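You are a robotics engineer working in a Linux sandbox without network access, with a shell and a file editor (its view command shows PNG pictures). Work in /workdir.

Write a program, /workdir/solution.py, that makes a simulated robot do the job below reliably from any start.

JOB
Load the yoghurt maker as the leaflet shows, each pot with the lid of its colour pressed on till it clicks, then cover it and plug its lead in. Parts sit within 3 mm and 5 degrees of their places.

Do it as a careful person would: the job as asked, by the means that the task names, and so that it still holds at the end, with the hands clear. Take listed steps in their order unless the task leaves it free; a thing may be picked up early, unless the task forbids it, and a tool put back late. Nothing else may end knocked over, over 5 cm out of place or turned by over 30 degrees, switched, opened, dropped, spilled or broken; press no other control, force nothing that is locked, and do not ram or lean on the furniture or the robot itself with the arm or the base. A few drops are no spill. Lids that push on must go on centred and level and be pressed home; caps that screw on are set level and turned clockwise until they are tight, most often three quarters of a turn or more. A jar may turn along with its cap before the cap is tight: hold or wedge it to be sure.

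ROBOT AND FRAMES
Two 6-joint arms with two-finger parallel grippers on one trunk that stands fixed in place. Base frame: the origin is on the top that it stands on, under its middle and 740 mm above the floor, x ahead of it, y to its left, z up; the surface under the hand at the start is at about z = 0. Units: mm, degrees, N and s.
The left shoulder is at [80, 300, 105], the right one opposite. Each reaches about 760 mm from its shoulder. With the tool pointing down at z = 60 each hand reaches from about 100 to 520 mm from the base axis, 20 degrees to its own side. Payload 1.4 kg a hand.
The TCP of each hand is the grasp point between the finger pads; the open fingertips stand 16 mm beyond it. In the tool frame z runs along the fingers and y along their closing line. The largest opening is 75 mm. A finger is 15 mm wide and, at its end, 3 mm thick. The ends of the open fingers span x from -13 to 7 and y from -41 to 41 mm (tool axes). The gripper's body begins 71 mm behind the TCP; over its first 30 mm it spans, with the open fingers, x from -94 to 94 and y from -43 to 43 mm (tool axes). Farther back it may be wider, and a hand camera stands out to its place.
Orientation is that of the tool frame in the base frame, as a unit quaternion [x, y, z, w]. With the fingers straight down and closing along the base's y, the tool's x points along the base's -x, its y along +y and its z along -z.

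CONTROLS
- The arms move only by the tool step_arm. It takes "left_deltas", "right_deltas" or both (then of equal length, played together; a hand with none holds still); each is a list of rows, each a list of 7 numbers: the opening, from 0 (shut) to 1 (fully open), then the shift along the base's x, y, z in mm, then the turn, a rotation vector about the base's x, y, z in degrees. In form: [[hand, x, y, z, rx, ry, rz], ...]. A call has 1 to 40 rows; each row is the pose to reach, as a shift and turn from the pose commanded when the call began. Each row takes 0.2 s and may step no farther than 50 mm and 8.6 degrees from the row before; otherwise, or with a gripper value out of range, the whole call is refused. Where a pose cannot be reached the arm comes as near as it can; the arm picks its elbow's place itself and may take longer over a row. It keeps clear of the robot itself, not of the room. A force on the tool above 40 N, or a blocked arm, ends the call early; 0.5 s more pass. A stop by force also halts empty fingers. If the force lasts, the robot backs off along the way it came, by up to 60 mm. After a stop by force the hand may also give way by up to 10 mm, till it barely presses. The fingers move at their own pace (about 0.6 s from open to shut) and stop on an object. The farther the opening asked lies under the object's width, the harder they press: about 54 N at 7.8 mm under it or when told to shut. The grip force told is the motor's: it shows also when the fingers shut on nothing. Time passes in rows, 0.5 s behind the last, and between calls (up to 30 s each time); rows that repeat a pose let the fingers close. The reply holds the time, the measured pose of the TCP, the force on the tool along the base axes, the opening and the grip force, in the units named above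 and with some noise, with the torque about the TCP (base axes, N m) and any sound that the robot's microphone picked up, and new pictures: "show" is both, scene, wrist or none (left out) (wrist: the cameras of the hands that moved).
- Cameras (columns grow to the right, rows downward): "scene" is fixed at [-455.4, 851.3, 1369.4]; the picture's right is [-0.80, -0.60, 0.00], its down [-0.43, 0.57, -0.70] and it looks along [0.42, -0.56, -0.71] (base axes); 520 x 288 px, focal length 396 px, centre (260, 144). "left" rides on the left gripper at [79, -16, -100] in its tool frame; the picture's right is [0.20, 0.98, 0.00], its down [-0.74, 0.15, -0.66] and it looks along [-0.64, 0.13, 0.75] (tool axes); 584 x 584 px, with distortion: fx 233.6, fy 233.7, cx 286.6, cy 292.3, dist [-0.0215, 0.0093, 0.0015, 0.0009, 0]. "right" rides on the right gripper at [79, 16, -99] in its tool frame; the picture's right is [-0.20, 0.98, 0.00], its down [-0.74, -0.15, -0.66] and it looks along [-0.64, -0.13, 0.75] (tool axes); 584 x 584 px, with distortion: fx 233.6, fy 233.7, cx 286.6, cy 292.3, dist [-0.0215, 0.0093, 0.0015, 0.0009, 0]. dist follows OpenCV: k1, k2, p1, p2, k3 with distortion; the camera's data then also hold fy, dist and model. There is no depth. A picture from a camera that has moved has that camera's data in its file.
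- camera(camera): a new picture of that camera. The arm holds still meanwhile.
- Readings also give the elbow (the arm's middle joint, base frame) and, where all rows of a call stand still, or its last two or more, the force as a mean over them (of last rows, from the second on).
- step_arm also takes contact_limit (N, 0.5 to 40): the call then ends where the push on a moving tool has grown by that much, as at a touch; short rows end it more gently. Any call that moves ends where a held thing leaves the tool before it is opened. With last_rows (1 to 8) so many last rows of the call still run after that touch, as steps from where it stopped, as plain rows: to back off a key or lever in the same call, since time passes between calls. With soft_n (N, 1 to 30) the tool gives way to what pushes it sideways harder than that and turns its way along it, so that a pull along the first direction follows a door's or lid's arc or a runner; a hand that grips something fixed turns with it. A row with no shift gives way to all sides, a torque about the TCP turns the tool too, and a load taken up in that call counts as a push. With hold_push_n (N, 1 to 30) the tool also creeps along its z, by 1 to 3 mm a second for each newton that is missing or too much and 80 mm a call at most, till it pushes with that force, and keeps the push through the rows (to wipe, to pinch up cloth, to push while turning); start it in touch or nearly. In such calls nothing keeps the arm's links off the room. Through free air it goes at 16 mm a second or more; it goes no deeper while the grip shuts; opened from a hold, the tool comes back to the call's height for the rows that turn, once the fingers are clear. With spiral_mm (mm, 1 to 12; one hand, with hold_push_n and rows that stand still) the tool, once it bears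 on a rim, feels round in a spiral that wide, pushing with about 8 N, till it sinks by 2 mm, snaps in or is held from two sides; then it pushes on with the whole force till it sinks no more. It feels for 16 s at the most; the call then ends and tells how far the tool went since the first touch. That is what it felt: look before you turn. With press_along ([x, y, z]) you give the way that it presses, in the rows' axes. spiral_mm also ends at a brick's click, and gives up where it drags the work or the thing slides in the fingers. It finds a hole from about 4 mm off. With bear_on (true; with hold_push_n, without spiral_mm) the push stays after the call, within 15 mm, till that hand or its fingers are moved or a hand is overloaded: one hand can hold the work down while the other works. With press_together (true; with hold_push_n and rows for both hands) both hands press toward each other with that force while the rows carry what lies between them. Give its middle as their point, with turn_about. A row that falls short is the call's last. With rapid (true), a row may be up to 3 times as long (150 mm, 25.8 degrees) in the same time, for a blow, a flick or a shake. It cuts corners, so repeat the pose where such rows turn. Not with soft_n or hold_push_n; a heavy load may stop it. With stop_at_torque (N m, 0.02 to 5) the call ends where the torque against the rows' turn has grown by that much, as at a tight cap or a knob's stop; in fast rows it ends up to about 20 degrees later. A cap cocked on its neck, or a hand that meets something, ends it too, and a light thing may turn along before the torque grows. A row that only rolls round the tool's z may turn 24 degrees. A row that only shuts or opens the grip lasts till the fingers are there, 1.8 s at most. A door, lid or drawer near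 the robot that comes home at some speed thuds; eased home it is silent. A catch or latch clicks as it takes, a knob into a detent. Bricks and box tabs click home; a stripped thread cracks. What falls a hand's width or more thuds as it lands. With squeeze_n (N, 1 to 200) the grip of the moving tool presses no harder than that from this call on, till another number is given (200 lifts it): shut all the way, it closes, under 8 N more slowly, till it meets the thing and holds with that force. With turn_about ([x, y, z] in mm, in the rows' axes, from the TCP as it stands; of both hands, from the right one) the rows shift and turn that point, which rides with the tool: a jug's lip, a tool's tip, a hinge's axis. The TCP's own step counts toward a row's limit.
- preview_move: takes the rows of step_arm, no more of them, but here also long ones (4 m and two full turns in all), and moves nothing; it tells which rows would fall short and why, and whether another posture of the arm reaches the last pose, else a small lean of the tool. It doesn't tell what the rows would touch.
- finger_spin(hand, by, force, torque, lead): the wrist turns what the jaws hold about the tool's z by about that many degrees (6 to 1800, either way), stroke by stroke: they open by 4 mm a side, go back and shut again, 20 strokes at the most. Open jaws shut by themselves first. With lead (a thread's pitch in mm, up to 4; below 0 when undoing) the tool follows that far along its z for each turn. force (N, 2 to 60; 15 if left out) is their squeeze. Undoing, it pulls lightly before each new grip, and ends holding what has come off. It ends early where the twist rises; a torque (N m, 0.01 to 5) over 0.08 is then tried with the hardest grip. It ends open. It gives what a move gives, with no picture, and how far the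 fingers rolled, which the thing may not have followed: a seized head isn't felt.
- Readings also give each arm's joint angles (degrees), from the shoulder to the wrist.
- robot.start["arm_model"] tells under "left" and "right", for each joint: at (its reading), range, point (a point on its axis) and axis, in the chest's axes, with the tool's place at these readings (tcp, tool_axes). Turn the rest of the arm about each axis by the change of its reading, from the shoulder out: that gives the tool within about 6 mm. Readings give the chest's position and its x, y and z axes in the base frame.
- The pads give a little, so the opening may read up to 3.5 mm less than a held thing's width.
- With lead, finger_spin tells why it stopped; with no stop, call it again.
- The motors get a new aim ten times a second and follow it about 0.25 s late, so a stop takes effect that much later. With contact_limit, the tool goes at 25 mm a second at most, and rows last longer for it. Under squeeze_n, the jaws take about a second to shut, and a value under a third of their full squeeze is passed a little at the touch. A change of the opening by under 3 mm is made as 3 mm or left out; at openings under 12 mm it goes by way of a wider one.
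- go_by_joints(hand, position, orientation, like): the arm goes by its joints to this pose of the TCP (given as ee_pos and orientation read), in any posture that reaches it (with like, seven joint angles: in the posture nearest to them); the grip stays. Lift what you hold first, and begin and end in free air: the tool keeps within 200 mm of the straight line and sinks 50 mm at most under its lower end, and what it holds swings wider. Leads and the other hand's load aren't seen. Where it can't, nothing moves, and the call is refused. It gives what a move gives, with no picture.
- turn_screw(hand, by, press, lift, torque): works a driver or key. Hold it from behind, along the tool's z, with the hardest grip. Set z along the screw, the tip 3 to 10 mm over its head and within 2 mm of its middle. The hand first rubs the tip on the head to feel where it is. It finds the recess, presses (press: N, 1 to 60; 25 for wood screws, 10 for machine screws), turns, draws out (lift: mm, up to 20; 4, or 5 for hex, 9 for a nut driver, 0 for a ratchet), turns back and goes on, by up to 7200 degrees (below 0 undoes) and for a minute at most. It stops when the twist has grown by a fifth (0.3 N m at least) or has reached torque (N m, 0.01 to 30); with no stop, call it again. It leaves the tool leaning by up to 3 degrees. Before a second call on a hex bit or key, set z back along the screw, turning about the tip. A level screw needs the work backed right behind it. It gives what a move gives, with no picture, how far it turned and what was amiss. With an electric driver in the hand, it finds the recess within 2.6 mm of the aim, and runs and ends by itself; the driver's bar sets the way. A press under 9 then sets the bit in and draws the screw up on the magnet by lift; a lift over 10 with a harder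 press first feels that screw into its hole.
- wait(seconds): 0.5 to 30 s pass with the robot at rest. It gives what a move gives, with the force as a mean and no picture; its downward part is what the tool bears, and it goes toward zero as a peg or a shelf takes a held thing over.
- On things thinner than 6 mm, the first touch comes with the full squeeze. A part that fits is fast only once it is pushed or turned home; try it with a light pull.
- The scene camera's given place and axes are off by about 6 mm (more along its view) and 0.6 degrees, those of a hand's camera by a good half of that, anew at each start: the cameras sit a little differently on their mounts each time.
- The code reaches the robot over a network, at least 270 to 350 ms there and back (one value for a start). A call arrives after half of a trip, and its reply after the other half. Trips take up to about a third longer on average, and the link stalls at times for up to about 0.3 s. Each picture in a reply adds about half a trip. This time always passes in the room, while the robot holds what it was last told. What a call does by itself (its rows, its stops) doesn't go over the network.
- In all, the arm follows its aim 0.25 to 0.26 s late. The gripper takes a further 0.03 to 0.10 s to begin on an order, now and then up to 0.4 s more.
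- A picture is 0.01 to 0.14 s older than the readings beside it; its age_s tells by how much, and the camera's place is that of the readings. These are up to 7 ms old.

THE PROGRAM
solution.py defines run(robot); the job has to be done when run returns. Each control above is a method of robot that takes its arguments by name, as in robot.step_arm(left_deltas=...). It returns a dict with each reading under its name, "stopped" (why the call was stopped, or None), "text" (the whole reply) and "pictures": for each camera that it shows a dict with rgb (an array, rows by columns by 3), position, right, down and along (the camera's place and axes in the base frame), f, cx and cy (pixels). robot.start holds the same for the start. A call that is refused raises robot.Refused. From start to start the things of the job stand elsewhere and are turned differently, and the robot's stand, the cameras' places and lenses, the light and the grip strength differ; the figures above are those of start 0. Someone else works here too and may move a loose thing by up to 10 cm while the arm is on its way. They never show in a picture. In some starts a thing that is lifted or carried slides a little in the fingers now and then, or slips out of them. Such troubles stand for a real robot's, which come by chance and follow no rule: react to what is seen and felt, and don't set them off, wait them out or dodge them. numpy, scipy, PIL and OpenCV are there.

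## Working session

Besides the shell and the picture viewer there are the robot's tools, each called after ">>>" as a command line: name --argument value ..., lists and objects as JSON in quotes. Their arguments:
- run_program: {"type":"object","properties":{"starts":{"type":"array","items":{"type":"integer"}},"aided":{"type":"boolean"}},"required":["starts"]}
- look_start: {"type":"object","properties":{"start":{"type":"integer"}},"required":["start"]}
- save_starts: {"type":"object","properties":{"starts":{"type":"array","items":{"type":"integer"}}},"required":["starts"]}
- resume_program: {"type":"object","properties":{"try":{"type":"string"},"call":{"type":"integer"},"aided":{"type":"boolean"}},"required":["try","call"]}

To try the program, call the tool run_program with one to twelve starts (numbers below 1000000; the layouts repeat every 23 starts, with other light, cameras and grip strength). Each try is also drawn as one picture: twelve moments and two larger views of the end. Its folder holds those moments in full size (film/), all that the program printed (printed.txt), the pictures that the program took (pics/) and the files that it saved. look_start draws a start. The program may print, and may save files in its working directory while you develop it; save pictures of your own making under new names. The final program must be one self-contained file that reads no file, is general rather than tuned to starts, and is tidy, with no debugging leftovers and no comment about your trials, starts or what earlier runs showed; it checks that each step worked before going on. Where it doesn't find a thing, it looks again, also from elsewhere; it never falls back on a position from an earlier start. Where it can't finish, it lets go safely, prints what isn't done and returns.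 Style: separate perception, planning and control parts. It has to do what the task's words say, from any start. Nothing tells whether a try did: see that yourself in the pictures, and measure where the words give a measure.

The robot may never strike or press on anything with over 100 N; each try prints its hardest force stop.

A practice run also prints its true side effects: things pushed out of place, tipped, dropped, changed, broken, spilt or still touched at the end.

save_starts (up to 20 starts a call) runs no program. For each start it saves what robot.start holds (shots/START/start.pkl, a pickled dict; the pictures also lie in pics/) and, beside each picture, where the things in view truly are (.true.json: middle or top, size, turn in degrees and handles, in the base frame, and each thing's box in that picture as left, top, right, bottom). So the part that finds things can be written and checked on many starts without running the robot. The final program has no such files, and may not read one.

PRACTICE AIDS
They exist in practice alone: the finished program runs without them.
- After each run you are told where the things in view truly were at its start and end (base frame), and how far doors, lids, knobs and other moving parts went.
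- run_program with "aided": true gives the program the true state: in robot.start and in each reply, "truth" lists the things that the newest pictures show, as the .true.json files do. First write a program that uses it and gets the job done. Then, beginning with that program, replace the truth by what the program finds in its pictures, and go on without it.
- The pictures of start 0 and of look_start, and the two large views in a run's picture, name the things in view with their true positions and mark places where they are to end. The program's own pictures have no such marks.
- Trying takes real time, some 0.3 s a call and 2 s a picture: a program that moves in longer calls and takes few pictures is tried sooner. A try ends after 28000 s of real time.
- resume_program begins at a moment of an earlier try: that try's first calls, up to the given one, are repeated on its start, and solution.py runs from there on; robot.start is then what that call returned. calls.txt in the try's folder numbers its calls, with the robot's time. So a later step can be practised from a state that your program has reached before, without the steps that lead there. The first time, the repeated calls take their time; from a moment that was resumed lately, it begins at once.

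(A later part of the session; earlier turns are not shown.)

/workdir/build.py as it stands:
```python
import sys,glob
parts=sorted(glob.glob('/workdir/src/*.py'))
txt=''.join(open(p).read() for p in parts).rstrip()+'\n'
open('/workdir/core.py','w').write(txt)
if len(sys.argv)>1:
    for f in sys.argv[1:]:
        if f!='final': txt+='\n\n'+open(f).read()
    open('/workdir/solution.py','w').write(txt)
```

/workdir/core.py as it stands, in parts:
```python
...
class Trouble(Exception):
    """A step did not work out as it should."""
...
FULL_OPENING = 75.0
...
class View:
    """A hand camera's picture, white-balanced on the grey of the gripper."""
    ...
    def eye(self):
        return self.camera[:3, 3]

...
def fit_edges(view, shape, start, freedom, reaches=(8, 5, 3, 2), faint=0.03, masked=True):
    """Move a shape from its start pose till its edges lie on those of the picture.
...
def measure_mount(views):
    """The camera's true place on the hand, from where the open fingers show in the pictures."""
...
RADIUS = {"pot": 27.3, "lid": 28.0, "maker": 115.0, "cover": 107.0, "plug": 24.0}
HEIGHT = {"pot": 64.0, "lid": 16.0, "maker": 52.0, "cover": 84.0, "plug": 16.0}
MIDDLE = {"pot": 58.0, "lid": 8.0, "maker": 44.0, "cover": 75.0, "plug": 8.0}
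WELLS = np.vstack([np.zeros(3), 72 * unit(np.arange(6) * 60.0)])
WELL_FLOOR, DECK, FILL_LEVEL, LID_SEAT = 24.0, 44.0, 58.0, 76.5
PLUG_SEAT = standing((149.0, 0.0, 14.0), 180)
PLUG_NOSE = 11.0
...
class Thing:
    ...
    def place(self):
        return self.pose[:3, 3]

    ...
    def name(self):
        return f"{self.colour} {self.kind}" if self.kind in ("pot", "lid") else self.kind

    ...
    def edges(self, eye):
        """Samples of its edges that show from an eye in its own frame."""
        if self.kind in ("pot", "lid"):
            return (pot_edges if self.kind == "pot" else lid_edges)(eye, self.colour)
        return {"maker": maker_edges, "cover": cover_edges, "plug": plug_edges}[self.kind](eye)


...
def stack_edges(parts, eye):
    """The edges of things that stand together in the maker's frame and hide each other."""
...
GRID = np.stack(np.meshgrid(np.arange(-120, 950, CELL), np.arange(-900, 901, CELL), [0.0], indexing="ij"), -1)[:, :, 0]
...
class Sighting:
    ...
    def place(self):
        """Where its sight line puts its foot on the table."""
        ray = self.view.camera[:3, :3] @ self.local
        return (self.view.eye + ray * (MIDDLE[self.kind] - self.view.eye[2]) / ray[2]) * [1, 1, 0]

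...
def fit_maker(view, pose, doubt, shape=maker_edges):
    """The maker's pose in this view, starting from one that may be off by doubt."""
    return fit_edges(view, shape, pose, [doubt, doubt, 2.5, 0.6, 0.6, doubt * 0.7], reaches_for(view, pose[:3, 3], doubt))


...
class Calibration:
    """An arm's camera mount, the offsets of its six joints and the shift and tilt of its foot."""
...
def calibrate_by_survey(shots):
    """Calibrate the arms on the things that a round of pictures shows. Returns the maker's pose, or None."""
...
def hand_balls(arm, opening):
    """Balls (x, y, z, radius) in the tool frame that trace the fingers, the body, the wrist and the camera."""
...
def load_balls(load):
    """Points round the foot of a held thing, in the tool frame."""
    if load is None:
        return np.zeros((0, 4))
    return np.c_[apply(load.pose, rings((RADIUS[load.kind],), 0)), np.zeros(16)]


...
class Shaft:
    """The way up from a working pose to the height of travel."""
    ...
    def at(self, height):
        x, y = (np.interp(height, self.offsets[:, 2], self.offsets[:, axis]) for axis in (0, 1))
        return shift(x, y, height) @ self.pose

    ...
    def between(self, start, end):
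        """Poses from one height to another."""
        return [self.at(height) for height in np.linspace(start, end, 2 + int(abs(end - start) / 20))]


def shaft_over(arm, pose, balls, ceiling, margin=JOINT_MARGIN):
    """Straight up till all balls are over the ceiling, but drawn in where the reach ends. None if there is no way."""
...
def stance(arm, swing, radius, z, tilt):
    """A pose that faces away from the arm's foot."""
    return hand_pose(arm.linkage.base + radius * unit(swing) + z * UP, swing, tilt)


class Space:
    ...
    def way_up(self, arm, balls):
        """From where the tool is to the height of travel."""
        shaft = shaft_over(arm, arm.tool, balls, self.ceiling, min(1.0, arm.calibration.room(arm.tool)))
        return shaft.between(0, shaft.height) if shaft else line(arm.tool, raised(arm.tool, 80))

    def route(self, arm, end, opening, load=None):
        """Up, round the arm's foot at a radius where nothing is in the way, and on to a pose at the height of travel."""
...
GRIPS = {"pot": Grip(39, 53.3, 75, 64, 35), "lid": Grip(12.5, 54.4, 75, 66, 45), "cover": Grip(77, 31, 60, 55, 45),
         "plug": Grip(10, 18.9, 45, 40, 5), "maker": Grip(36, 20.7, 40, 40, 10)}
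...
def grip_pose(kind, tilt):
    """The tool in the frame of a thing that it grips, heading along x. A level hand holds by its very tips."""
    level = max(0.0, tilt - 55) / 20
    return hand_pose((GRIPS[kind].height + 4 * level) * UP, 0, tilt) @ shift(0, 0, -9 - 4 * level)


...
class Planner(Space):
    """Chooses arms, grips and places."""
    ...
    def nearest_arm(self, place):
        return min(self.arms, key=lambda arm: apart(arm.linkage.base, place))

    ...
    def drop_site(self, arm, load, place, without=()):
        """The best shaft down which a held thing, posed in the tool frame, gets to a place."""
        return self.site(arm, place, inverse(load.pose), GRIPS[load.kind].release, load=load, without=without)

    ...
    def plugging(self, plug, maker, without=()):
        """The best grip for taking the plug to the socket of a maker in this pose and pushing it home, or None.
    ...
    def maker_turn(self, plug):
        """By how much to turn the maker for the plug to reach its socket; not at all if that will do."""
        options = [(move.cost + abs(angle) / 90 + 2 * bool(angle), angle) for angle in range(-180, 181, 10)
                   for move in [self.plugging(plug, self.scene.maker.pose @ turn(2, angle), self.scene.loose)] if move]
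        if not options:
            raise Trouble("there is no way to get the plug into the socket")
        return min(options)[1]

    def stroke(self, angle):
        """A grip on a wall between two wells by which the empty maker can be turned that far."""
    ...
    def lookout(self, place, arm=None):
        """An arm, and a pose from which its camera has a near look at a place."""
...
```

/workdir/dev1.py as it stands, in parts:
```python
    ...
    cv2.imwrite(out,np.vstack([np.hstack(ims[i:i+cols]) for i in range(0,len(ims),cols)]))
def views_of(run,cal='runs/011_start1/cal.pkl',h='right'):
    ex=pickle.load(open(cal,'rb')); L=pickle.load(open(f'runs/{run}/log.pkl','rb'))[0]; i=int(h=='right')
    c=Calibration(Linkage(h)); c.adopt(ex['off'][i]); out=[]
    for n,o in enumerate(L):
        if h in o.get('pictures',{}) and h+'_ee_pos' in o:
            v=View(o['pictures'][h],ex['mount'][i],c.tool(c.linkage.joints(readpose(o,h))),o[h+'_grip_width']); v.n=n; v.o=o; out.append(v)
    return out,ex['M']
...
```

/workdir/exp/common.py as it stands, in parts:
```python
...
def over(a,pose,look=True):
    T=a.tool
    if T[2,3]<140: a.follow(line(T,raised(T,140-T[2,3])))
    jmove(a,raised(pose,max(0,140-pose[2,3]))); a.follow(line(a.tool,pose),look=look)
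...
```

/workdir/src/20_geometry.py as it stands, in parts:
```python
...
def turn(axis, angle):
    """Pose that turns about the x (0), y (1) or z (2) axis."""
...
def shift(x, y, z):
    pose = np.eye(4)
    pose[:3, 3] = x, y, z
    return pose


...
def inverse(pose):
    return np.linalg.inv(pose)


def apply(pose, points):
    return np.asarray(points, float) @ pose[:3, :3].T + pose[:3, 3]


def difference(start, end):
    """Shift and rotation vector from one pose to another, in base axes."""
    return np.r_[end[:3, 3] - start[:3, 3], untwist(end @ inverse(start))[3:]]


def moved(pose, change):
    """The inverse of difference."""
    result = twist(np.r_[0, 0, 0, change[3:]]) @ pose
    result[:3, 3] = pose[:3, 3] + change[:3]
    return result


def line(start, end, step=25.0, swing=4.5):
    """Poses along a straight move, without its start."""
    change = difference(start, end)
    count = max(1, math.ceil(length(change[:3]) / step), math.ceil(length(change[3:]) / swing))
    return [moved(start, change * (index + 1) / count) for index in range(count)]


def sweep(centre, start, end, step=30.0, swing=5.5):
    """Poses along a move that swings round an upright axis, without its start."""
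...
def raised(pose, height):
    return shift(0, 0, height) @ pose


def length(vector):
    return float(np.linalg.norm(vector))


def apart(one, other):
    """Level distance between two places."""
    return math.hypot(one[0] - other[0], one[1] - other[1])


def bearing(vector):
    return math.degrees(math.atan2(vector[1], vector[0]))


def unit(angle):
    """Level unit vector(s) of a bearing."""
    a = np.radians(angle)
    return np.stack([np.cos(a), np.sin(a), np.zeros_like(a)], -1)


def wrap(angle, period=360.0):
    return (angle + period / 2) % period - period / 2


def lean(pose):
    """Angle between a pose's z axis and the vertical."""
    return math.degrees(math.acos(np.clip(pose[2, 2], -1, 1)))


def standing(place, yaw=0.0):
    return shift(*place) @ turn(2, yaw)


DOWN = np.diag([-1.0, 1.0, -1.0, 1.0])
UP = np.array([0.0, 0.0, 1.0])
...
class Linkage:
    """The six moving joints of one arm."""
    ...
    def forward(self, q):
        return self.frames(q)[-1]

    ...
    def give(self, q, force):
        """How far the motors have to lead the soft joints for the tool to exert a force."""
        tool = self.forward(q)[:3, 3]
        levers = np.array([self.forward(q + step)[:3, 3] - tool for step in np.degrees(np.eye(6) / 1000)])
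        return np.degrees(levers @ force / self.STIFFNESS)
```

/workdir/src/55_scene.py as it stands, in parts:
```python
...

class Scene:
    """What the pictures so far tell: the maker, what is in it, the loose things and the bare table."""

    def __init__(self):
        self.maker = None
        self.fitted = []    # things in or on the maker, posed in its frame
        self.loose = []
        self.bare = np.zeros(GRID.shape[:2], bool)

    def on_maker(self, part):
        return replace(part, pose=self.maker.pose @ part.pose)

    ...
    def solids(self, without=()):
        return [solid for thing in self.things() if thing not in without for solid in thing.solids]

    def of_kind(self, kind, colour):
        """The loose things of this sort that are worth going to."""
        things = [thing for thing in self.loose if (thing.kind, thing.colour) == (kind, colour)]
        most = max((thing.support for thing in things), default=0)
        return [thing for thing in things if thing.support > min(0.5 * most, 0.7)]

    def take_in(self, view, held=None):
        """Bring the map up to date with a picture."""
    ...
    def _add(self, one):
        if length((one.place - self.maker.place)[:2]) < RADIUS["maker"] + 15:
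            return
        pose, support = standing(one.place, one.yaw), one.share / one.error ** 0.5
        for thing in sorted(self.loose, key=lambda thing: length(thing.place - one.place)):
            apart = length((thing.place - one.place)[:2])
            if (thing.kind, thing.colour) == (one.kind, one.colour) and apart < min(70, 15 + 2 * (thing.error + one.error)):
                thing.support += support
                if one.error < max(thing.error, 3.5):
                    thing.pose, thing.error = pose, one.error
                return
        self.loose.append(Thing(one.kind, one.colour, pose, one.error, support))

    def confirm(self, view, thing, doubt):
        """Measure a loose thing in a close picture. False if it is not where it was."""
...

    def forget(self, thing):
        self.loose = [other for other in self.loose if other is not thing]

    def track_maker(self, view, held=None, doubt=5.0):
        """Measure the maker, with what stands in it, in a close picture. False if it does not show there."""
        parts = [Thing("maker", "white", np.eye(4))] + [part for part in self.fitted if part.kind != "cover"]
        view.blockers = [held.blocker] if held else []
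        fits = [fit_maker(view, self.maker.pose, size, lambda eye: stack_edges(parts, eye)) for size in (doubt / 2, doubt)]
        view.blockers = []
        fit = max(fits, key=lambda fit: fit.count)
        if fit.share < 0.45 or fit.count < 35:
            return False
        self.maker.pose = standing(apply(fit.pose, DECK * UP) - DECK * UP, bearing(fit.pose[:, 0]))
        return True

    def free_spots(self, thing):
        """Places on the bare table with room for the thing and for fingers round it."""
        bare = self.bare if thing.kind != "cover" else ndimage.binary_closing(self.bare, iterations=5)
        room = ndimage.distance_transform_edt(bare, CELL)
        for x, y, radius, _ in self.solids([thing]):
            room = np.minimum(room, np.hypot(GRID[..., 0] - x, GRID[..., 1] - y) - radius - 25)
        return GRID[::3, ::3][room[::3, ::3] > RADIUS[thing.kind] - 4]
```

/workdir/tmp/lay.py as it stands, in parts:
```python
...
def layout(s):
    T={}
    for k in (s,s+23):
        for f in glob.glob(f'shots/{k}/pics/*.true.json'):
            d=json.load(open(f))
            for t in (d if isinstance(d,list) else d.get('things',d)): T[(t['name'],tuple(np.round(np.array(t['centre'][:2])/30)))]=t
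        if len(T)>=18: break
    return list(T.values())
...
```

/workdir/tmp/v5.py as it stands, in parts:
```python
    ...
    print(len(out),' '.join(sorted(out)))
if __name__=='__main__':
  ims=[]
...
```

```bash
cd /workdir && cat > src/70_control.py <<'E'
# =============================================================================
# Control: moving soft arms precisely
# =============================================================================

def read_pose(reply, name):
    pose = shift(*reply[name + "_ee_pos"])
    pose[:3, :3] = Rotation.from_quat(reply[name + "_orientation"]).as_matrix()
    return pose


def stated_mount(reply, name):
    picture = reply["pictures"][name]
    camera = shift(*picture["position"])
    camera[:3, :3] = Rotation.from_matrix(np.transpose([picture[axis] for axis in ("right", "down", "along")])).as_matrix()
    return inverse(read_pose(reply, name)) @ camera


class Arm:
    """One arm. It is told true poses, and corrects what its soft joints leave over."""
    ROW_SHIFT, ROW_TURN, CALL_ROWS = 46.0, 8.0, 40
    TOUCH, BLOCKED = 5.0, 14.0

    def __init__(self, robot, name):
        self.robot, self.name = robot, name
        self.linkage = Linkage(name)
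        self.calibration = Calibration(self.linkage)
        self.calibration.mount = stated_mount(robot.start, name)
        self.note(robot.start)
        self.aim, self.asked_opening = self.read, FULL_OPENING
        self.load = None        # the held thing, posed in the tool frame
        self.snapped = False    # whether a snap was heard since this was last reset

    def note(self, reply):
        self.reply, self.read = reply, read_pose(reply, self.name)
        self.joints = self.linkage.joints(self.read)
        self.opening = reply[self.name + "_grip_width"]
        self.force = np.array(reply[self.name + "_ft_force"])

    @property
    def tool(self):
        return self.calibration.tool(self.joints)

    def view(self):
        """What the hand camera shows; the last call's picture if it has one."""
        if self.name not in self.reply.get("pictures", {}):
            self.send([self.aim], look=True)
        return View(self.reply["pictures"][self.name], self.calibration.mount, self.tool, self.opening)

    def as_read(self, pose):
        return self.linkage.forward(self.calibration.joints(pose))

    def send(self, aims, look=False):
        """Play aims as rows."""
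        poses = [self.aim]
        for aim in aims:
            poses += line(poses[-1], aim, self.ROW_SHIFT, self.ROW_TURN)
        for first in range(0, len(poses) - 1, self.CALL_ROWS):
            part = poses[first + 1:first + 1 + self.CALL_ROWS]
            rows = [[self.asked_opening / FULL_OPENING, *map(float, difference(poses[first], pose))] for pose in part]
            show = {"show": "wrist"} if look and part[-1] is poses[-1] else {}
            self.note(self.robot.step_arm(**{self.name + "_deltas": rows}, **show))
            sounds = " ".join(row for row in self.reply["text"].splitlines() if row.startswith("heard"))
            self.snapped |= "snap" in sounds or "click" in sounds
            self.aim = self.read if self.reply["stopped"] else part[-1]
            if self.reply["stopped"]:
                raise Trouble(f"the {self.name} arm was stopped: {self.reply['stopped']}")

    def follow(self, path, look=False):
        """Move through true poses, leaving the joints' lag as it comes."""
        aims = [self.as_read(pose) for pose in path]
        self.send(aims + aims[-1:], look)
        miss = difference(self.read, self.aim)
        if length(miss[:3]) > 24 or length(miss[3:]) > 6:
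            self.aim = self.read
            self.send(aims[-1:] * 2, look)

    def nudge(self, pose, look=False):
        """Move straight to a true pose nearby, keeping up the lead that the aim has now."""
        change = difference(self.read, self.as_read(pose))
        if length(change[3:]) < 0.9:
            change[3:] = 0
        aim = moved(self.aim, change)
        self.send(line(self.aim, aim, 12) + [aim], look)

    def settle(self, pose, within=0.7, rise=4.0, tries=5):
        """Nudge the tool until the readings put it straight over or under the pose."""
        for _ in range(tries):
            miss = difference(self.tool, pose)
            if length(miss[:2]) < within and abs(miss[2]) < rise and length(miss[3:]) < 1.3:
                return
            self.nudge(raised(pose, -miss[2]) if abs(miss[2]) < rise else pose)
            if self.force[2] > self.BLOCKED + 6:
                raise Trouble(f"the {self.name} hand met something")

    def sink(self, shaft, beyond=0.0):
        """Feel down a shaft to its foot, or that much beyond. Returns the height at which the tool stopped."""
        for _ in range(40):
            height = self.tool[2, 3] - shaft.pose[2, 3]
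            if height < 0.8 - beyond or self.force[2] > (self.TOUCH if height < 6 else self.BLOCKED):
                break
            self.nudge(shaft.at(max(height - np.clip(height / 2, 2.5, 6), -beyond)))
        return self.tool[2, 3] - shaft.pose[2, 3]

    def lead(self):
        """How far the motors' aim is ahead of the joints."""
        return self.linkage.joints(self.aim) - self.joints

    def short_of(self, goal, way):
        return float((goal[:3, 3] - self.tool[:3, 3]) @ way)

    def bear(self, goal, way, force, lead):
        """Push along a way with a force beyond that of the given lead, keeping in line with the goal."""
        joints = self.calibration.joints(shift(*(-self.short_of(goal, way) * way)) @ goal)
        aim = self.linkage.forward(joints + lead + self.linkage.give(joints, force * way))
        self.send(line(self.aim, aim, 6) + [aim] * 2)

    def set_opening(self, opening, look=False):
        self.asked_opening = opening
        self.send([self.aim] * 3, look)

    def holds(self, kind):
        return self.asked_opening == 0 and abs(self.opening - GRIPS[kind].width) < 4


E
cat > src/75_handle.py <<'E'
# =============================================================================
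# Control: handling things
# =============================================================================

class Handler:
    """Takes things and sets them down, checking each move by eye and by feel."""

    def __init__(self, arms, scene, planner):
        self.arms, self.scene, self.planner = arms, scene, planner
        self.way_back = None    # the shaft from which the held thing came

    def go(self, arm, end, then=(), look=True):
        opening = arm.opening if arm.load else arm.asked_opening
        arm.follow(self.planner.route(arm, end, opening, arm.load) + list(then), look)

    def park(self, arm):
        rest = stance(arm, -60 * arm.linkage.side, 190, 175, 3)
        if apart(arm.tool[:3, 3], rest[:3, 3]) > 30:
            self.go(arm, rest, look=False)

    def travel(self, arm, end, opening=None, then=()):
        """Go to a pose at the height of travel, with the other arm out of the way, and look."""
        for other in self.arms:
            if other is not arm:
                self.park(other)
        if opening is not None:
            arm.asked_opening = opening
        self.go(arm, end, then)
        return arm.view()

    def descend(self, arm, shaft, height, opening=None):
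        return self.travel(arm, shaft.top, opening, shaft.between(shaft.height, min(height, shaft.height)))

    def look_at(self, place, arm=None):
        view = self.travel(*self.planner.lookout(place, arm), FULL_OPENING)
        self.scene.take_in(view)
        return view

    def inspect(self, move):
        """Hover over a thing and measure it and its neighbours. False if it is not there."""
        view = self.travel(move.arm, move.pick.top, GRIPS[move.thing.kind].approach)
        self.scene.take_in(view)
        if move.thing in self.scene.loose and self.scene.confirm(view, move.thing, 8):
            return True
        self.scene.forget(move.thing)
        return False

    def close_in(self, move, opening):
        """Come down near a thing and measure it again. Returns the shaft to it."""
        arm, thing, shaft = move.arm, move.thing, move.pick
        hold, top = inverse(thing.pose) @ shaft.pose, thing.place[2] + HEIGHT[thing.kind]
        near = max(top + 45 - shaft.pose[2, 3], top + 10 - (shaft.pose @ arm.calibration.mount)[2, 3])
        if not self.scene.confirm(self.descend(arm, shaft, near, opening), thing, 5):
            raise Trouble(f"the {thing.name} is no longer where it was")
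        shaft = replace(shaft, pose=thing.pose @ hold)
        arm.settle(shaft.at(top + 22 - shaft.pose[2, 3]), within=1.0)
        return shaft

    def grip(self, arm, shaft, kind):
        """Sink to the foot of a shaft and shut the fingers on what is there."""
        if arm.sink(shaft) > 6:
            raise Trouble(f"the fingers met something on their way to the {kind}")
        arm.set_opening(0)
        if not arm.holds(kind):
            raise Trouble(f"the fingers missed the {kind}")

    def pick_up(self, move, lift=60.0):
        arm, thing = move.arm, move.thing
        shaft = self.close_in(move, GRIPS[thing.kind].approach)
        self.grip(arm, shaft, thing.kind)
        arm.load, self.way_back = replace(thing, pose=pose_in_hand(arm.tool, thing)), shaft
        self.scene.lifted(thing)
        arm.nudge(shaft.at(20))
        arm.follow(shaft.between(30, min(lift, shaft.height)), look=True)
        self.check_load(arm)

    def check_load(self, arm):
        """Measure how the held thing sits in the fingers. Returns the picture, and the thing in the base frame."""
        view = arm.view()
        if not arm.holds(arm.load.kind):
            raise Trouble(f"the {arm.load.name} has slipped out of the fingers")
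        measure_load(view, arm.load)
        return view, replace(arm.load, pose=view.tool @ arm.load.pose)

    def let_go(self, arm, shaft):
        """Open the fingers, rise from the thing and look."""
        arm.set_opening(GRIPS[arm.load.kind].release)
        arm.load = None
        arm.nudge(raised(arm.tool, 22))
        arm.follow(shaft.between(35, max(35.0, min(65.0, shaft.height))), look=True)
        return arm.view()

    def set_down(self, arm, shaft):
        """Stand the held thing on the table at the foot of a shaft."""
        self.descend(arm, shaft, 30)
        self.check_load(arm)
        arm.settle(shaft.at(15), within=3.0)
        if arm.sink(shaft, beyond=20) > 15:
            raise Trouble(f"something is in the way of the {arm.load.name}")
        thing = replace(arm.load, pose=arm.tool @ arm.load.pose, error=4.0)
        thing.pose = standing(thing.place * [1, 1, 0], bearing(thing.pose[:, 0]))
        self.scene.loose.append(thing)
        self.let_go(arm, shaft)

    def stage(self, move):
        """Take a thing to a free place."""
        arm = move.arm
        self.pick_up(move)
        shaft = self.planner.drop_site(arm, arm.load, move.goal)
        if shaft:
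            self.travel(arm, shaft.top)
            self.scene.take_in(*self.check_load(arm))
        if not shaft or not self.scene.has_room(arm.load, move.goal):
            shaft = self.way_back
        self.set_down(arm, shaft)

    def drag(self, move):
        """Draw a lid over the table under the shut fingertips."""
        arm, lid = move.arm, move.thing
        shaft = self.close_in(move, 0)
        lag = arm.aim[2, 3] - arm.read[2, 3]
        for _ in range(16):
            arm.send([raised(arm.aim, -3)] * 2)
            if arm.tool[2, 3] < shaft.pose[2, 3] + 4 and lag - (arm.aim[2, 3] - arm.read[2, 3]) > 4:
                break
        way = (move.goal - lid.place) * [1, 1, 0]
        arm.send(line(arm.aim, shift(*way) @ arm.aim, 10))
        lid.pose, lid.error = shift(*(0.85 * way)) @ lid.pose, 12.0
        arm.follow(line(arm.tool, raised(arm.tool, 50)))
        self.look_at(lid.place, arm)

    def find_maker_again(self, arm, held=None, doubt=5.0):
        """Measure the maker from where the hand is; if it has been moved, look for it."""
        view = arm.view()
        if not (self.scene.track_maker(view, held, doubt) or self.scene.relocate_maker(view, held)):
            raise Trouble("the maker is not where it was")

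    def turn_maker(self, angle, home):
        """Turn the empty maker by one stroke, and bring it back towards its home place."""
        move = self.planner.stroke(angle)
        arm, maker = move.arm, move.thing
        self.travel(arm, move.pick.top, GRIPS["maker"].approach)
        self.find_maker_again(arm, doubt=8)
        shaft = self.planner.stroke(angle).pick
        hold = inverse(maker.pose) @ shaft.pose
        self.descend(arm, shaft, 45)
        self.find_maker_again(arm)
        shaft = replace(shaft, pose=maker.pose @ hold)
        arm.settle(shaft.at(25), within=1.0)
        self.grip(arm, shaft, "maker")
        hold, end = inverse(maker.pose) @ arm.tool, standing((*home[:2], maker.place[2]), bearing(maker.pose[:, 0]) + angle)
        for _ in range(2):
            arm.nudge(raised(maker.pose, 4) @ hold)
        for pose in line(maker.pose, end, 20, 12):
            arm.nudge(raised(pose, 4) @ hold)
        maker.pose = standing((*(arm.tool @ inverse(hold))[:2, 3], end[2, 3]), bearing((arm.tool @ inverse(hold))[:, 0]))
        arm.follow([maker.pose @ hold])
        arm.set_opening(GRIPS["maker"].release)
        arm.follow(self.planner.way_up(arm, hand_balls(arm, arm.opening)), look=True)
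        self.find_maker_again(arm, doubt=12)

    def bring(self, arm, seat, entry):
        """Carry the held thing to the entry height over its seat in the maker. Returns the shaft to the seat."""
        def plan():
            shaft = self.planner.drop_site(arm, arm.load, apply(self.scene.maker.pose, seat))
            if shaft is None:
                raise Trouble(f"there is no room to fit the {arm.load.name} in this grip")
            return shaft

        self.travel(arm, plan().top)
        self.find_maker_again(arm, self.check_load(arm)[1], doubt=8)
        shaft = plan()
        heading = bearing((shaft.pose @ arm.load.pose)[:, 0])
        self.descend(arm, shaft, entry + 12)
        for _ in range(3):
            self.find_maker_again(arm, self.check_load(arm)[1])
            shaft = replace(shaft, pose=standing(apply(self.scene.maker.pose, seat), heading) @ inverse(arm.load.pose))
            there = apart(arm.tool[:3, 3], shaft.at(entry)[:3, 3]) < 2.5 and arm.tool[2, 3] < shaft.pose[2, 3] + entry + 6
            arm.settle(shaft.at(entry))
            if there:
                break
        return shaft

    def press_home(self, arm, shaft):
        """Press the held lid down till it snaps on, and ease off. False if it does not."""
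        lead, arm.snapped = arm.lead(), False
        if arm.sink(shaft, beyond=10) < 7:
            for force in range(9, 36, 3):
                if not arm.snapped:
                    arm.bear(shaft.pose, -UP, force, lead)
        arm.bear(shaft.pose, -UP, 0, lead)
        return arm.snapped

    def offer_plug(self, arm):
        """Carry the held plug low to just before the socket. Returns the tool's pose for the seated plug."""
        def seated():
            return self.scene.maker.pose @ PLUG_SEAT @ inverse(arm.load.pose)

        def before(gap, height):
            return shift(*(gap * self.scene.maker.pose[:3, 0] + height * UP)) @ seated()

        arm.follow(sweep(arm.linkage.base, arm.tool, before(PLUG_NOSE + 22, 28), 15, 4), look=True)
        for height in (12, -4):
            if not self.scene.track_socket(*self.check_load(arm)):
                raise Trouble("the socket is not to be seen")
            arm.settle(before(PLUG_NOSE + 10, height), within=1.5)
        on_table = before(PLUG_NOSE + 10, -PLUG_SEAT[2, 3])
        level = arm.sink(Shaft(on_table, np.zeros((1, 3))), beyond=10)
        self.scene.track_socket(*self.check_load(arm))
        return raised(seated(), float(np.clip(level, -8, 8)))

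    def push_plug(self, arm, seated):
        """Feel for the socket's mouth, push the plug in till it snaps, and ease off. False if it does not."""
        way, side = -self.scene.maker.pose[:3, 0], self.scene.maker.pose[:3, 1]
        arm.snapped = False
        for aside, above in ((0, 0), (0, 3), (0, -3), (2.5, 0), (-2.5, 0), (2.5, 3), (-2.5, 3), (2.5, -3), (-2.5, -3)):
            goal = shift(*(aside * side + above * UP)) @ seated
            start = shift(*(-(PLUG_NOSE + 3) * way)) @ goal
            arm.nudge(start)
            arm.settle(start, within=0.6, rise=1.2)
            lead = arm.lead()
            for force in (1, 3, 6):
                arm.bear(goal, way, force, lead)
            if arm.short_of(goal, way) < PLUG_NOSE - 3:
                for force in range(9, 36, 3):
                    if not arm.snapped and arm.short_of(goal, way) > -10:
                        arm.bear(goal, way, force, lead)
            arm.bear(goal, way, 0, lead)
            if arm.snapped or arm.short_of(goal, way) < -5:
                break
        return arm.snapped

    def recover(self):
        """After trouble: rise clear, with the fingers open unless they still hold their load."""
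        for arm in self.arms:
            if arm.load and not arm.holds(arm.load.kind):
                self.scene.hints.append(arm.tool[:3, 3] * [1, 1, 0])
                arm.load = None
            if not arm.load and arm.asked_opening == 0 and arm.opening > 3:
                arm.set_opening(min(FULL_OPENING, arm.opening + 14))
            if not arm.load or arm.load.kind != "plug":
                balls = np.vstack([hand_balls(arm, arm.opening), load_balls(arm.load)])
                arm.follow(self.planner.way_up(arm, balls))

    def put_back(self):
        """Return whatever is held to where it came from."""
        for arm in self.arms:
            if arm.load:
                self.set_down(arm, self.way_back)


E
cat > src/80_job.py <<'E'
# =============================================================================
# The job
# =============================================================================

# As the leaflet shows: plain in the middle, then damson, then quince, which starts by the socket.
LEAFLET = [("white", 0), ("purple", 2), ("purple", 4), ("purple", 6), ("yellow", 1), ("yellow", 3), ("yellow", 5)]

# Stances (outward swing, radius, height, tilt) of a first and a second round of pictures.
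SURVEYS = [[(40, 200, 250, 20), (-5, 200, 250, 20), (-50, 200, 250, 20), (-60, 170, 170, 3), (0, 190, 170, 3), (60, 190, 170, 3)],
           [(25, 330, 240, 30), (-25, 330, 240, 30), (-70, 260, 220, 20), (60, 190, 170, 3)]]


class Job:
    TRIES = 5

    def __init__(self, robot):
        self.robot = robot
        self.arms = [Arm(robot, "left"), Arm(robot, "right")]
        self.scene = Scene()
        self.planner = Planner(self.scene, self.arms)
        self.handler = Handler(self.arms, self.scene, self.planner)
        self.shots = {}

    def steps(self):
        """The steps in their order, as (description, method, arguments)."""
        return ([("find the things", self.survey, ()), ("turn the socket towards the plug", self.face_socket, ())]
                + [(f"put a {colour} pot in well {well}", self.load_pot, (colour, well)) for colour, well in LEAFLET]
                + [(f"press a {colour} lid on the pot in well {well}", self.lid_pot, (colour, well)) for colour, well in LEAFLET]
                + [("put the cover on", self.put_cover_on, ()), ("plug the lead in", self.plug_in, ())])

    def survey(self):
        """Look round with both hands, calibrate the arms and map the table."""
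        stances = SURVEYS[bool(self.shots)]
        for arm in self.arms:
            taken = []
            for swing, *rest in stances:
                self.handler.go(arm, stance(arm, -swing * arm.linkage.side, *rest))
                taken.append((arm.view(), arm.joints))
            arm.calibration.mount = measure_mount([view for view, _ in taken])
            for view, joints in taken:
                self.shots[View(view.picture, arm.calibration.mount, view.tool, view.opening)] = arm.calibration, joints
        maker = calibrate_by_survey(self.shots)
        if maker is None:
            raise Trouble("the maker is not to be seen")
        self.scene.maker = Thing("maker", "white", maker)
        for view in self.shots:
            self.scene.take_in(view)

    def search(self, kind, colour, found):
        """Look where the thing was, behind the maker and all over the table, till found() gives something."""
        known = [thing.place for thing in self.scene.loose if (thing.kind, thing.colour) == (kind, colour)]
        maker = self.scene.maker.place
        behind = maker + 90 * unit(bearing(maker - self.planner.nearest_arm(maker).linkage.base))
        sweeps = [(arm.linkage.base + radius * unit(swing * arm.linkage.side), arm)
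                  for arm in self.arms for radius, swing in ((450, 0), (450, 40), (300, 75), (420, -35), (280, -70), (620, 10))]
        places = [(place, None) for place in self.scene.hints[-2:][::-1] + known[:3] + [behind]] + sweeps
        self.scene.hints = []
        result = found()
        while not result and places:
            self.handler.look_at(*places.pop(0))
            result = found()
        if not result:
            raise Trouble(f"no {Thing(kind, colour, np.eye(4)).name} is to be found within reach")
        return result

    def fetch(self, kind, colour, seat):
        """Get a thing into the hand that can fit it, by way of other places if need be. Returns that arm."""
        def next_move(things):
            goal = apply(self.scene.maker.pose, seat)
            return self.planner.next_move([(thing, goal) for thing in things])

        for _ in range(8):
            for arm in self.arms:
                if arm.load:
                    return arm
            move = self.search(kind, colour, lambda: next_move(self.scene.of_kind(kind, colour)))
            if not self.handler.inspect(move):
                continue
            better = next_move([move.thing])
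            if better and better.arm is move.arm:
                {"fit": self.handler.pick_up, "stage": self.handler.stage, "drag": self.handler.drag}[better.action](better)
        raise Trouble(f"the {kind} could not be fetched")

    def find_plug(self):
        return self.search("plug", "dark", lambda: max(self.scene.of_kind("plug", "dark"), default=None,
                                                       key=lambda plug: plug.support))

    def face_socket(self):
        """While the maker is empty and light, turn it if the plug could not be pushed into its socket otherwise."""
        self.handler.look_at(self.find_plug().place)
        maker, home = self.scene.maker, self.scene.maker.place.copy()
        left = self.planner.maker_turn(self.find_plug())
        for _ in range(10):
            if abs(left) < 7:
                return
            before = bearing(maker.pose[:, 0])
            self.handler.turn_maker(left / math.ceil(abs(left) / 45), home)
            left -= wrap(bearing(maker.pose[:, 0]) - before)
        raise Trouble("the maker does not turn")

    def fitted(self, arm, shaft, seat):
        """Let go of the thing in its seat, and see that it stays there."""
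        part = replace(arm.load, pose=standing(seat))
        if not self.scene.admit(self.handler.let_go(arm, shaft), part):
            raise Trouble(f"the {part.name} is not in its place")

    def load_pot(self, colour, well):
        seat = WELLS[well] + WELL_FLOOR * UP
        arm = self.fetch("pot", colour, seat)
        shaft = self.handler.bring(arm, seat, DECK - WELL_FLOOR + 10)
        if arm.sink(shaft, beyond=10) > 8:
            raise Trouble("the pot does not go into its well")
        self.fitted(arm, shaft, seat)

    def lid_pot(self, colour, well):
        seat = WELLS[well] + LID_SEAT * UP
        arm = self.fetch("lid", colour, seat)
        shaft = self.handler.bring(arm, seat, WELL_FLOOR + HEIGHT["pot"] - LID_SEAT + 8)
        if not self.handler.press_home(arm, shaft):
            raise Trouble("the lid does not click")
        self.fitted(arm, shaft, seat)

    def put_cover_on(self):
        seat = DECK * UP
        arm = self.fetch("cover", "green", seat)
        shaft = self.handler.bring(arm, seat, LID_SEAT + HEIGHT["lid"] - DECK + 10)
        if arm.sink(shaft, beyond=10) > 5:
            raise Trouble("the cover does not go inside the rim")
        self.fitted(arm, shaft, seat)

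    def plug_in(self):
        arm = next((arm for arm in self.arms if arm.load), None)
        if arm is None:
            plug = self.find_plug()
            move = self.planner.plugging(plug, self.scene.maker.pose)
            move = move and self.handler.inspect(move) and self.planner.plugging(plug, self.scene.maker.pose)
            if not move:
                raise Trouble("the plug cannot be taken")
            self.handler.pick_up(move, lift=40)
            arm = move.arm
        seated = self.handler.offer_plug(arm)
        if not self.handler.push_plug(arm, seated):
            raise Trouble("the plug does not click in")
        balls = hand_balls(arm, GRIPS["plug"].release)
        shaft = shaft_over(arm, seated, balls, self.planner.ceiling, 0) or Shaft(seated, np.zeros((1, 3)))
        if not self.scene.admit(self.handler.let_go(arm, shaft), replace(self.scene.plug_model, pose=PLUG_SEAT)):
            raise Trouble("the plug is not in the socket")

    def quietly(self, action, *arguments):
        """Carry out an action. Returns the trouble that it ran into, or None."""
        try:
            action(*arguments)
        except (Trouble, self.robot.Refused) as trouble:
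            return trouble
        return None

    def attempt(self, action, arguments):
        """Try a step, and again after trouble. Returns the last trouble if it never works."""
        for count in range(self.TRIES):
            trouble = self.quietly(action, *arguments)
            if trouble is None:
                break
            self.quietly(self.handler.recover)
            if count % 2:
                self.quietly(self.handler.put_back)
        return trouble

    def run(self):
        steps = self.steps()
        for index, (description, action, arguments) in enumerate(steps):
            trouble = self.attempt(action, arguments)
            if trouble:
                print(f"Could not {description}: {trouble}.")
                print("Not done: " + "; ".join(step[0] for step in steps[index:]) + ".")
                self.quietly(self.handler.put_back)
                break
        else:
            print("The maker is loaded, covered and plugged in.")
        for arm in self.arms:
            self.quietly(self.handler.park, arm)


def run(robot):
    Job(robot).run()
E
python3 - <<'E'
p='/workdir/src/80_job.py'; s=open(p).read()
s=s.replace('''        if not self.scene.admit(self.handler.let_go(arm, shaft), replace(self.scene.plug_model, pose=PLUG_SEAT)):
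            raise Trouble("the plug is not in the socket")
''','''        self.fitted(arm, shaft, PLUG_SEAT)
''').replace('part = replace(arm.load, pose=standing(seat))','part = replace(arm.load, pose=seat)').replace('self.fitted(arm, shaft, seat)','self.fitted(arm, shaft, standing(seat))')
open(p,'w').write(s)
p='/workdir/src/55_scene.py'; s=open(p).read()
s=s.replace('''        self.bare = np.zeros''','''        self.hints = []     # places where something went missing
        self.bare = np.zeros''')
s=s.replace('''    def forget(self, thing):
        self.loose = [other for other in self.loose if other is not thing]
''','''    def forget(self, thing):
        self.loose = [other for other in self.loose if other is not thing]
        self.hints.append(thing.place)

    def lifted(self, thing):
        self.loose.remove(thing)
        self.bare |= np.linalg.norm(GRID - thing.place, axis=2) < RADIUS[thing.kind] + 15
''')
old=s[s.index('    def track_maker'):s.index('    def free_spots')]
new='''    def _fit_stack(self, view, held, starts):
        """The best fit of the maker, with what stands in it, from (pose, doubt) starts. False if there is none."""
        parts = [Thing("maker", "white", np.eye(4))] + [part for part in self.fitted if part.kind in ("pot", "lid")]
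        view.blockers = [held.blocker] if held else []
        fits = [fit_maker(view, pose, doubt, lambda eye: stack_edges(parts, eye)) for pose, doubt in starts]
        view.blockers = []
        fit = max(fits, key=lambda fit: fit.count * fit.share, default=None)
        if fit is None or fit.share < 0.5 or fit.count < 35:
            return False
        self.maker.pose = standing(apply(fit.pose, DECK * UP) - DECK * UP, bearing(fit.pose[:, 0]))
        return True

    def track_maker(self, view, held=None, doubt=5.0):
        """Measure the maker in a close picture. False if it does not show where it was."""
        return self._fit_stack(view, held, [(self.maker.pose, doubt / 2), (self.maker.pose, doubt)])

    def relocate_maker(self, view, held=None):
        """Find the maker some way from where it was."""
        steps = np.arange(-105, 106, 15)
        return self._fit_stack(view, held, [(shift(x, y, 0) @ self.maker.pose, 10.0)
                                            for x, y in product(steps, steps) if math.hypot(x, y) < 112])

    def track_socket(self, view, held):
        """Measure the socket's boss from above."""
        view.blockers = [(held.pose, 18.0, HEIGHT["plug"])]
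        fits = [fit_edges(view, boss_edges, self.maker.pose, [doubt, doubt, 0.3, 0, 0, 0.3], reaches)
                for doubt, reaches in ((2, (5, 3, 2, 2)), (6, (20, 14, 10, 6, 4, 3, 2)))]
        view.blockers = []
        fit = max(fits, key=lambda fit: fit.count)
        if fit.share > 0.55 and fit.count > 15:
            self.maker.pose = fit.pose
        return fit.share > 0.55 and fit.count > 15

    def admit(self, view, part):
        """Count a part, posed in the maker's frame, as fitted if the picture shows it there."""
        thing = self.on_maker(part)
        fit = fit_edges(view, thing.edges, thing.pose, [3, 3, 2, 0, 0, 0], (8, 5, 3, 2))
        if fit.share > 0.3:
            self.fitted.append(part)
        return fit.share > 0.3

    def has_room(self, thing, place):
        return all(apart(solid, place) > solid[2] + RADIUS[thing.kind] + 8 for solid in self.solids([thing]))

'''
s=s.replace(old,new)
s=s.replace('''        self.loose.append(Thing(one.kind, one.colour, pose, one.error, support))
''','''        if one.error < 5:
            self.loose = [thing for thing in self.loose if "plug" in (thing.kind, one.kind)
                          or apart(thing.place, one.place) > RADIUS[thing.kind] + RADIUS[one.kind] - 20]
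        self.loose.append(Thing(one.kind, one.colour, pose, one.error, support))
''').replace('''            apart = length((thing.place - one.place)[:2])
            if (thing.kind, thing.colour) == (one.kind, one.colour) and apart < min(70, 15 + 2 * (thing.error + one.error)):
''','''            gate = min(70, 15 + 2 * (thing.error + one.error))
            if (thing.kind, thing.colour) == (one.kind, one.colour) and apart(thing.place, one.place) < gate:
''').replace('length((one.place - self.maker.place)[:2])','apart(one.place, self.maker.place)')
s=s.replace('''class Scene:''','''def pose_in_hand(tool, thing):
    """How a standing thing sits between the fingers that have just shut on it, in the tool frame."""
    heading = bearing(np.cross(tool[:3, 1], UP))
    yaw = heading + 180 if thing.kind == "plug" else heading
    pose = inverse(tool) @ standing(thing.place, yaw)
    up = pose[:3, 2] * [1, 0, 1] / math.hypot(pose[0, 2], pose[2, 2])
    across = np.array([0.0, math.copysign(1, pose[1, 1]), 0.0])
    pose[:3, :3], pose[1, 3] = np.transpose([np.cross(across, up), across, up]), 0.0
    return pose


def measure_load(view, load):
    """Update a held thing's pose in the tool frame: it can slide along the fingers and pivot between them."""
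    pivot = shift(0, 0, MIDDLE[load.kind] - 8)

    def shape(eye):
        rows = load.edges(apply(pivot, eye))
        return rows - np.r_[pivot[:3, 3], np.zeros(6)]

    fits = [fit_edges(view, shape, view.tool @ load.pose @ pivot, [doubt, 0.3, doubt, 0, doubt * 0.7, 0], reaches)
            for doubt, reaches in ((1.5, (4, 3, 2, 2)), (5, (20, 14, 10, 6, 4, 3, 2, 2)))]
    fit = fits[1] if fits[1].count > 1.15 * fits[0].count else fits[0]
    if fit.share > 0.55:
        load.pose = inverse(view.tool) @ fit.pose @ inverse(pivot)


class Scene:''',1)
open(p,'w').write(s)
E
cat > tmp/p0.py <<'E'
from dev1 import *
sys.path.insert(0,'tmp'); from lay import layout
ex=pickle.load(open('runs/011_start1/cal.pkl','rb'))
class FA:
    def __init__(s,n):
        s.name=n; s.linkage=Linkage(n); s.calibration=Calibration(s.linkage); s.calibration.mount=ex['mount'][n=='right']; s.tool=stance(s,-60*s.linkage.side,190,175,3)
CO=dict(quince='yellow',damson='purple',plain='white')
def scene_of(s):
    S=Scene()
    for t in layout(s):
        n=t['name'].split(); P=np.r_[t['centre'][:2],0]
        if 'maker' in n: S.maker=Thing('maker','white',standing(apply(standing(P,t['yaw']+180),[-9.5,-4.2,0]),t['yaw']+180))
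        elif 'lid' in n: S.loose.append(Thing('lid',n[0],standing(P),2,2))
        elif 'pot' in n: S.loose.append(Thing('pot',CO[n[0]],standing(P),2,2))
        elif 'cover' in n: S.loose.append(Thing('cover','green',standing(P),2,2))
    m=S.maker
    pl=standing((227,430,0),180) if s==12 else standing(m.place+(72,186,0),135) if s in(7,9,13,14,21,22) else standing((277,-120,0),180)
    S.loose.append(Thing('plug','dark',pl,2,2)); S.bare[:]=(GRID[...,0]>0)&(GRID[...,0]<700)&(abs(GRID[...,1])<500)
    return S
def desc(a,p): 
    return f"t{lean(p@DOWN):.0f}/{wrap(bearing(np.cross(p[:3,1],UP))-bearing(p[:3,3]-a.linkage.base)):.0f}"
def sim(s,S=None):
    S=S or scene_of(s); A=[FA('left'),FA('right')]; P=Planner(S,A); out=[]; t0=time.time()
    plug=S.of_kind('plug','dark')[0]
    try: ang=P.maker_turn(plug)
    except Trouble as e: ang=0; out.append('NOTURN')
    out.append(f'turn{ang}')
    n=math.ceil(abs(ang)/45)
    for i in range(n):
        try: m=P.stroke(ang/n); out.append(f's{m.cost:.1f}')
        except Trouble: out.append('NOSTROKE')
        S.maker.pose=S.maker.pose@turn(2,ang/n)
    def go(a,sh,op,load=None):
        try: P.route(a,sh.top,op,load)
        except Trouble: out.append('NOROUTE')
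        a.tool=sh.top
    for kind,z,L in (('pot',WELL_FLOOR,LEAFLET),('lid',LID_SEAT,LEAFLET),('cover',DECK,[('green',0)])):
        for c,w in L:
            seat=WELLS[w]+z*UP; goal=apply(S.maker.pose,seat); tag=''
            if not S.of_kind(kind,c): continue
            for k in range(5):
                m=P.next_move([(t,goal) for t in S.of_kind(kind,c)])
                if m is None: out.append(f'{tag}NONE:{kind}{c}{[t.place[:2] for t in S.of_kind(kind,c)]}'); break
                go(m.arm,m.pick,75)
                if m.action=='drag': m.thing.pose=standing(m.thing.place+.85*(m.goal-m.thing.place)); tag+='D'; continue
                load=replace(m.thing,pose=pose_in_hand(m.pick.pose,m.thing)); S.lifted(m.thing); d=P.drop_site(m.arm,load,m.goal); go(m.arm,d,54,load)
                if m.action=='fit':
                    S.fitted.append(replace(m.thing,pose=standing(seat))); out.append(f'{tag}{lean(m.pick.pose@DOWN):.0f}'+(f'({m.cost:.0f})' if m.cost>7 else '')); break
                m.thing.pose=standing(m.goal); S.loose.append(m.thing); tag+=f'{m.arm.name[0]}{lean(m.pick.pose@DOWN):.0f}>'
        out.append('|')
    m=P.plugging(plug,S.maker.pose); out.append(f'plug {m.arm.name[0]} {desc(m.arm,m.pick.pose)} c{m.cost:.1f}' if m else 'NOPLUG')
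    print(s,' '.join(out),f'{time.time()-t0:.0f}s',flush=True)
if __name__=='__main__':
    for s in map(int,sys.argv[1:]): sim(s)
E
./py tmp/p0.py 0 1 6 7 8 12 21
```

```text
0 turn-100 s0.0 s0.0 s0.0 15 15 10 20 15 15 20 | 15 15 10 30 15 15 35 | 35 | plug r t3/-40 c3.0 6s
1 turn0 15 15 15 20 15 15 20 | 15 15 15 15 15 25 5 | 35 | plug r t3/-40 c3.4 5s
6 turn-130 s0.0 s0.0 s0.0 20 15 15 25 15 20 15 | 30 15 15 15 20 15 NOROUTE 30 | 35 | plug r t3/-40 c2.7 7s
7 turn0 25 15 10 15 15 15 NOROUTE 35 | 40 25 45 25 15 15 20 | l60>15 | plug l t5/-53 c7.7 5s
8 turn80 s0.0 s0.0 35 15 15 20 15 15 15 | 45(9) 15 15 5(8) 5 30 | 30 | plug r t3/-40 c3.2 3s
12 turn170 s0.0 s0.0 s0.0 s0.0 20 15 NOROUTE 5 35 15 15 20 | 15 15 15 20 15 15 35 | 25 | plug l t3/-38 c3.1 4s
21 turn-150 s0.0 s0.6 s0.5 s0.0 NOROUTE 35 20 15 25 15 20 15 | 30 20 15 45(7) 15 20 D45 | l72>20 | plug l t5/-52 c11.3 4s
```

```bash
cd /workdir && cat > tmp/p1.py <<'E'
from p0 import *
for s in (1,7,21,12,6,8):
    S=scene_of(s); A=[FA('left'),FA('right')]; P=Planner(S,A); plug=S.of_kind('plug','dark')[0]; a=P.nearest_arm(S.maker.place); o=[]
    for sg in range(30,131,15):
        M=standing(S.maker.place,sg); m=P.plugging(plug,M,S.loose); seat=M@PLUG_SEAT; g=turn(2,180)@grip_pose('plug',5); q=a.calibration.joints(seat@g)
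        o.append(f"{sg}:{m.cost if m else -1:.1f} q{np.round(q[2:]).astype(int)} ff{np.round((q+a.linkage.give(q,30*seat[:3,0]))[3:5]).astype(int)} d{apart(seat[:3,3],plug.place):.0f}")
    print(s,'\n  '.join(o))
E
cd tmp && cd .. && PYTHONPATH=tmp:. python3 tmp/p1.py; cat py
```

```text
#!/bin/bash
rm -f /workdir/tmp/a.png
OMP_NUM_THREADS=1 OPENBLAS_NUM_THREADS=1 PYTHONPATH=/workdir:$PYTHONPATH exec python3 "$@"Traceback (most recent call last):
  File "/workdir/tmp/p1.py", line 1, in <module>
    from p0 import *
  File "/workdir/tmp/p0.py", line 1, in <module>
    from dev1 import *
  File "/workdir/dev1.py", line 3, in <module>
    from core import *
  File "/workdir/core.py", line 10, in <module>
    import cv2
ModuleNotFoundError: No module named 'cv2'
```

```bash
cd /workdir && ./py tmp/p1.py
```

```text
1 30:-1.0 q[ 65  67  88 -19] ff[91 95] d234
  45:4.4 q[ 73  64  88 -29] ff[87 98] d200
  60:3.5 q[ 83  61  87 -38] ff[ 81 100] d162
  75:2.7 q[ 93  58  86 -48] ff[ 75 102] d124
  90:2.7 q[104  55  86 -59] ff[ 69 104] d86
  105:3.6 q[115  54  85 -71] ff[ 63 105] d55
  120:7.5 q[125  54  85 -84] ff[ 57 106] d53
7 30:-1.0 q[48 75 93 35] ff[96 81] d125
  45:5.5 q[65 68 94 45] ff[86 79] d87
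  60:4.6 q[80 63 94 57] ff[77 77] d57
  75:8.5 q[93 59 95 69] ff[69 75] d54
  90:12.0 q[106  57  95  82] ff[60 74] d81
  105:15.2 q[117  56  95  97] ff[53 74] d118
  120:-1.0 q[127  57  95 114] ff[46 76] d157
21 30:-1.0 q[14 90 93 34] ff[112  81] d125
  45:-1.0 q[14 91 94 45] ff[110  79] d87
  60:-1.0 q[43 79 94 57] ff[93 77] d57
  75:11.1 q[67 69 95 70] ff[78 75] d54
  90:14.6 q[84 63 95 83] ff[67 74] d81
  105:17.7 q[99 60 95 98] ff[56 74] d118
  120:-1.0 q[110  59  95 116] ff[47 76] d157
12 30:-1.0 q[61 69 92 24] ff[93 84] d289
  45:4.4 q[71 65 93 34] ff[87 81] d257
  60:3.3 q[82 61 93 44] ff[80 79] d222
  75:2.4 q[94 58 94 54] ff[73 77] d184
  90:2.7 q[105  56  95  66] ff[66 76] d145
  105:3.0 q[116  54  95  78] ff[60 75] d108
  120:3.5 q[126  55  95  93] ff[54 74] d80
6 30:2.5 q[101  54  88 -23] ff[78 96] d187
  45:2.4 q[107  53  87 -31] ff[75 98] d148
  60:2.1 q[114  52  87 -39] ff[ 72 100] d111
  75:2.4 q[121  51  86 -48] ff[ 69 102] d83
  90:5.8 q[129  52  86 -56] ff[ 67 103] d77
  105:10.0 q[137  54  85 -65] ff[ 65 104] d97
  120:14.0 q[144  59  85 -75] ff[ 66 105] d132
8 30:-1.0 q[ 35  80  88 -20] ff[105  95] d275
  45:-1.0 q[ 51  73  88 -30] ff[96 98] d242
  60:-1.0 q[ 65  68  87 -40] ff[ 88 100] d206
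  75:3.4 q[ 79  63  86 -51] ff[ 79 102] d167
  90:2.7 q[ 92  59  86 -62] ff[ 71 104] d129
  105:3.0 q[104  56  85 -75] ff[ 63 105] d93
  120:4.5 q[116  55  85 -89] ff[ 56 106] d72
```

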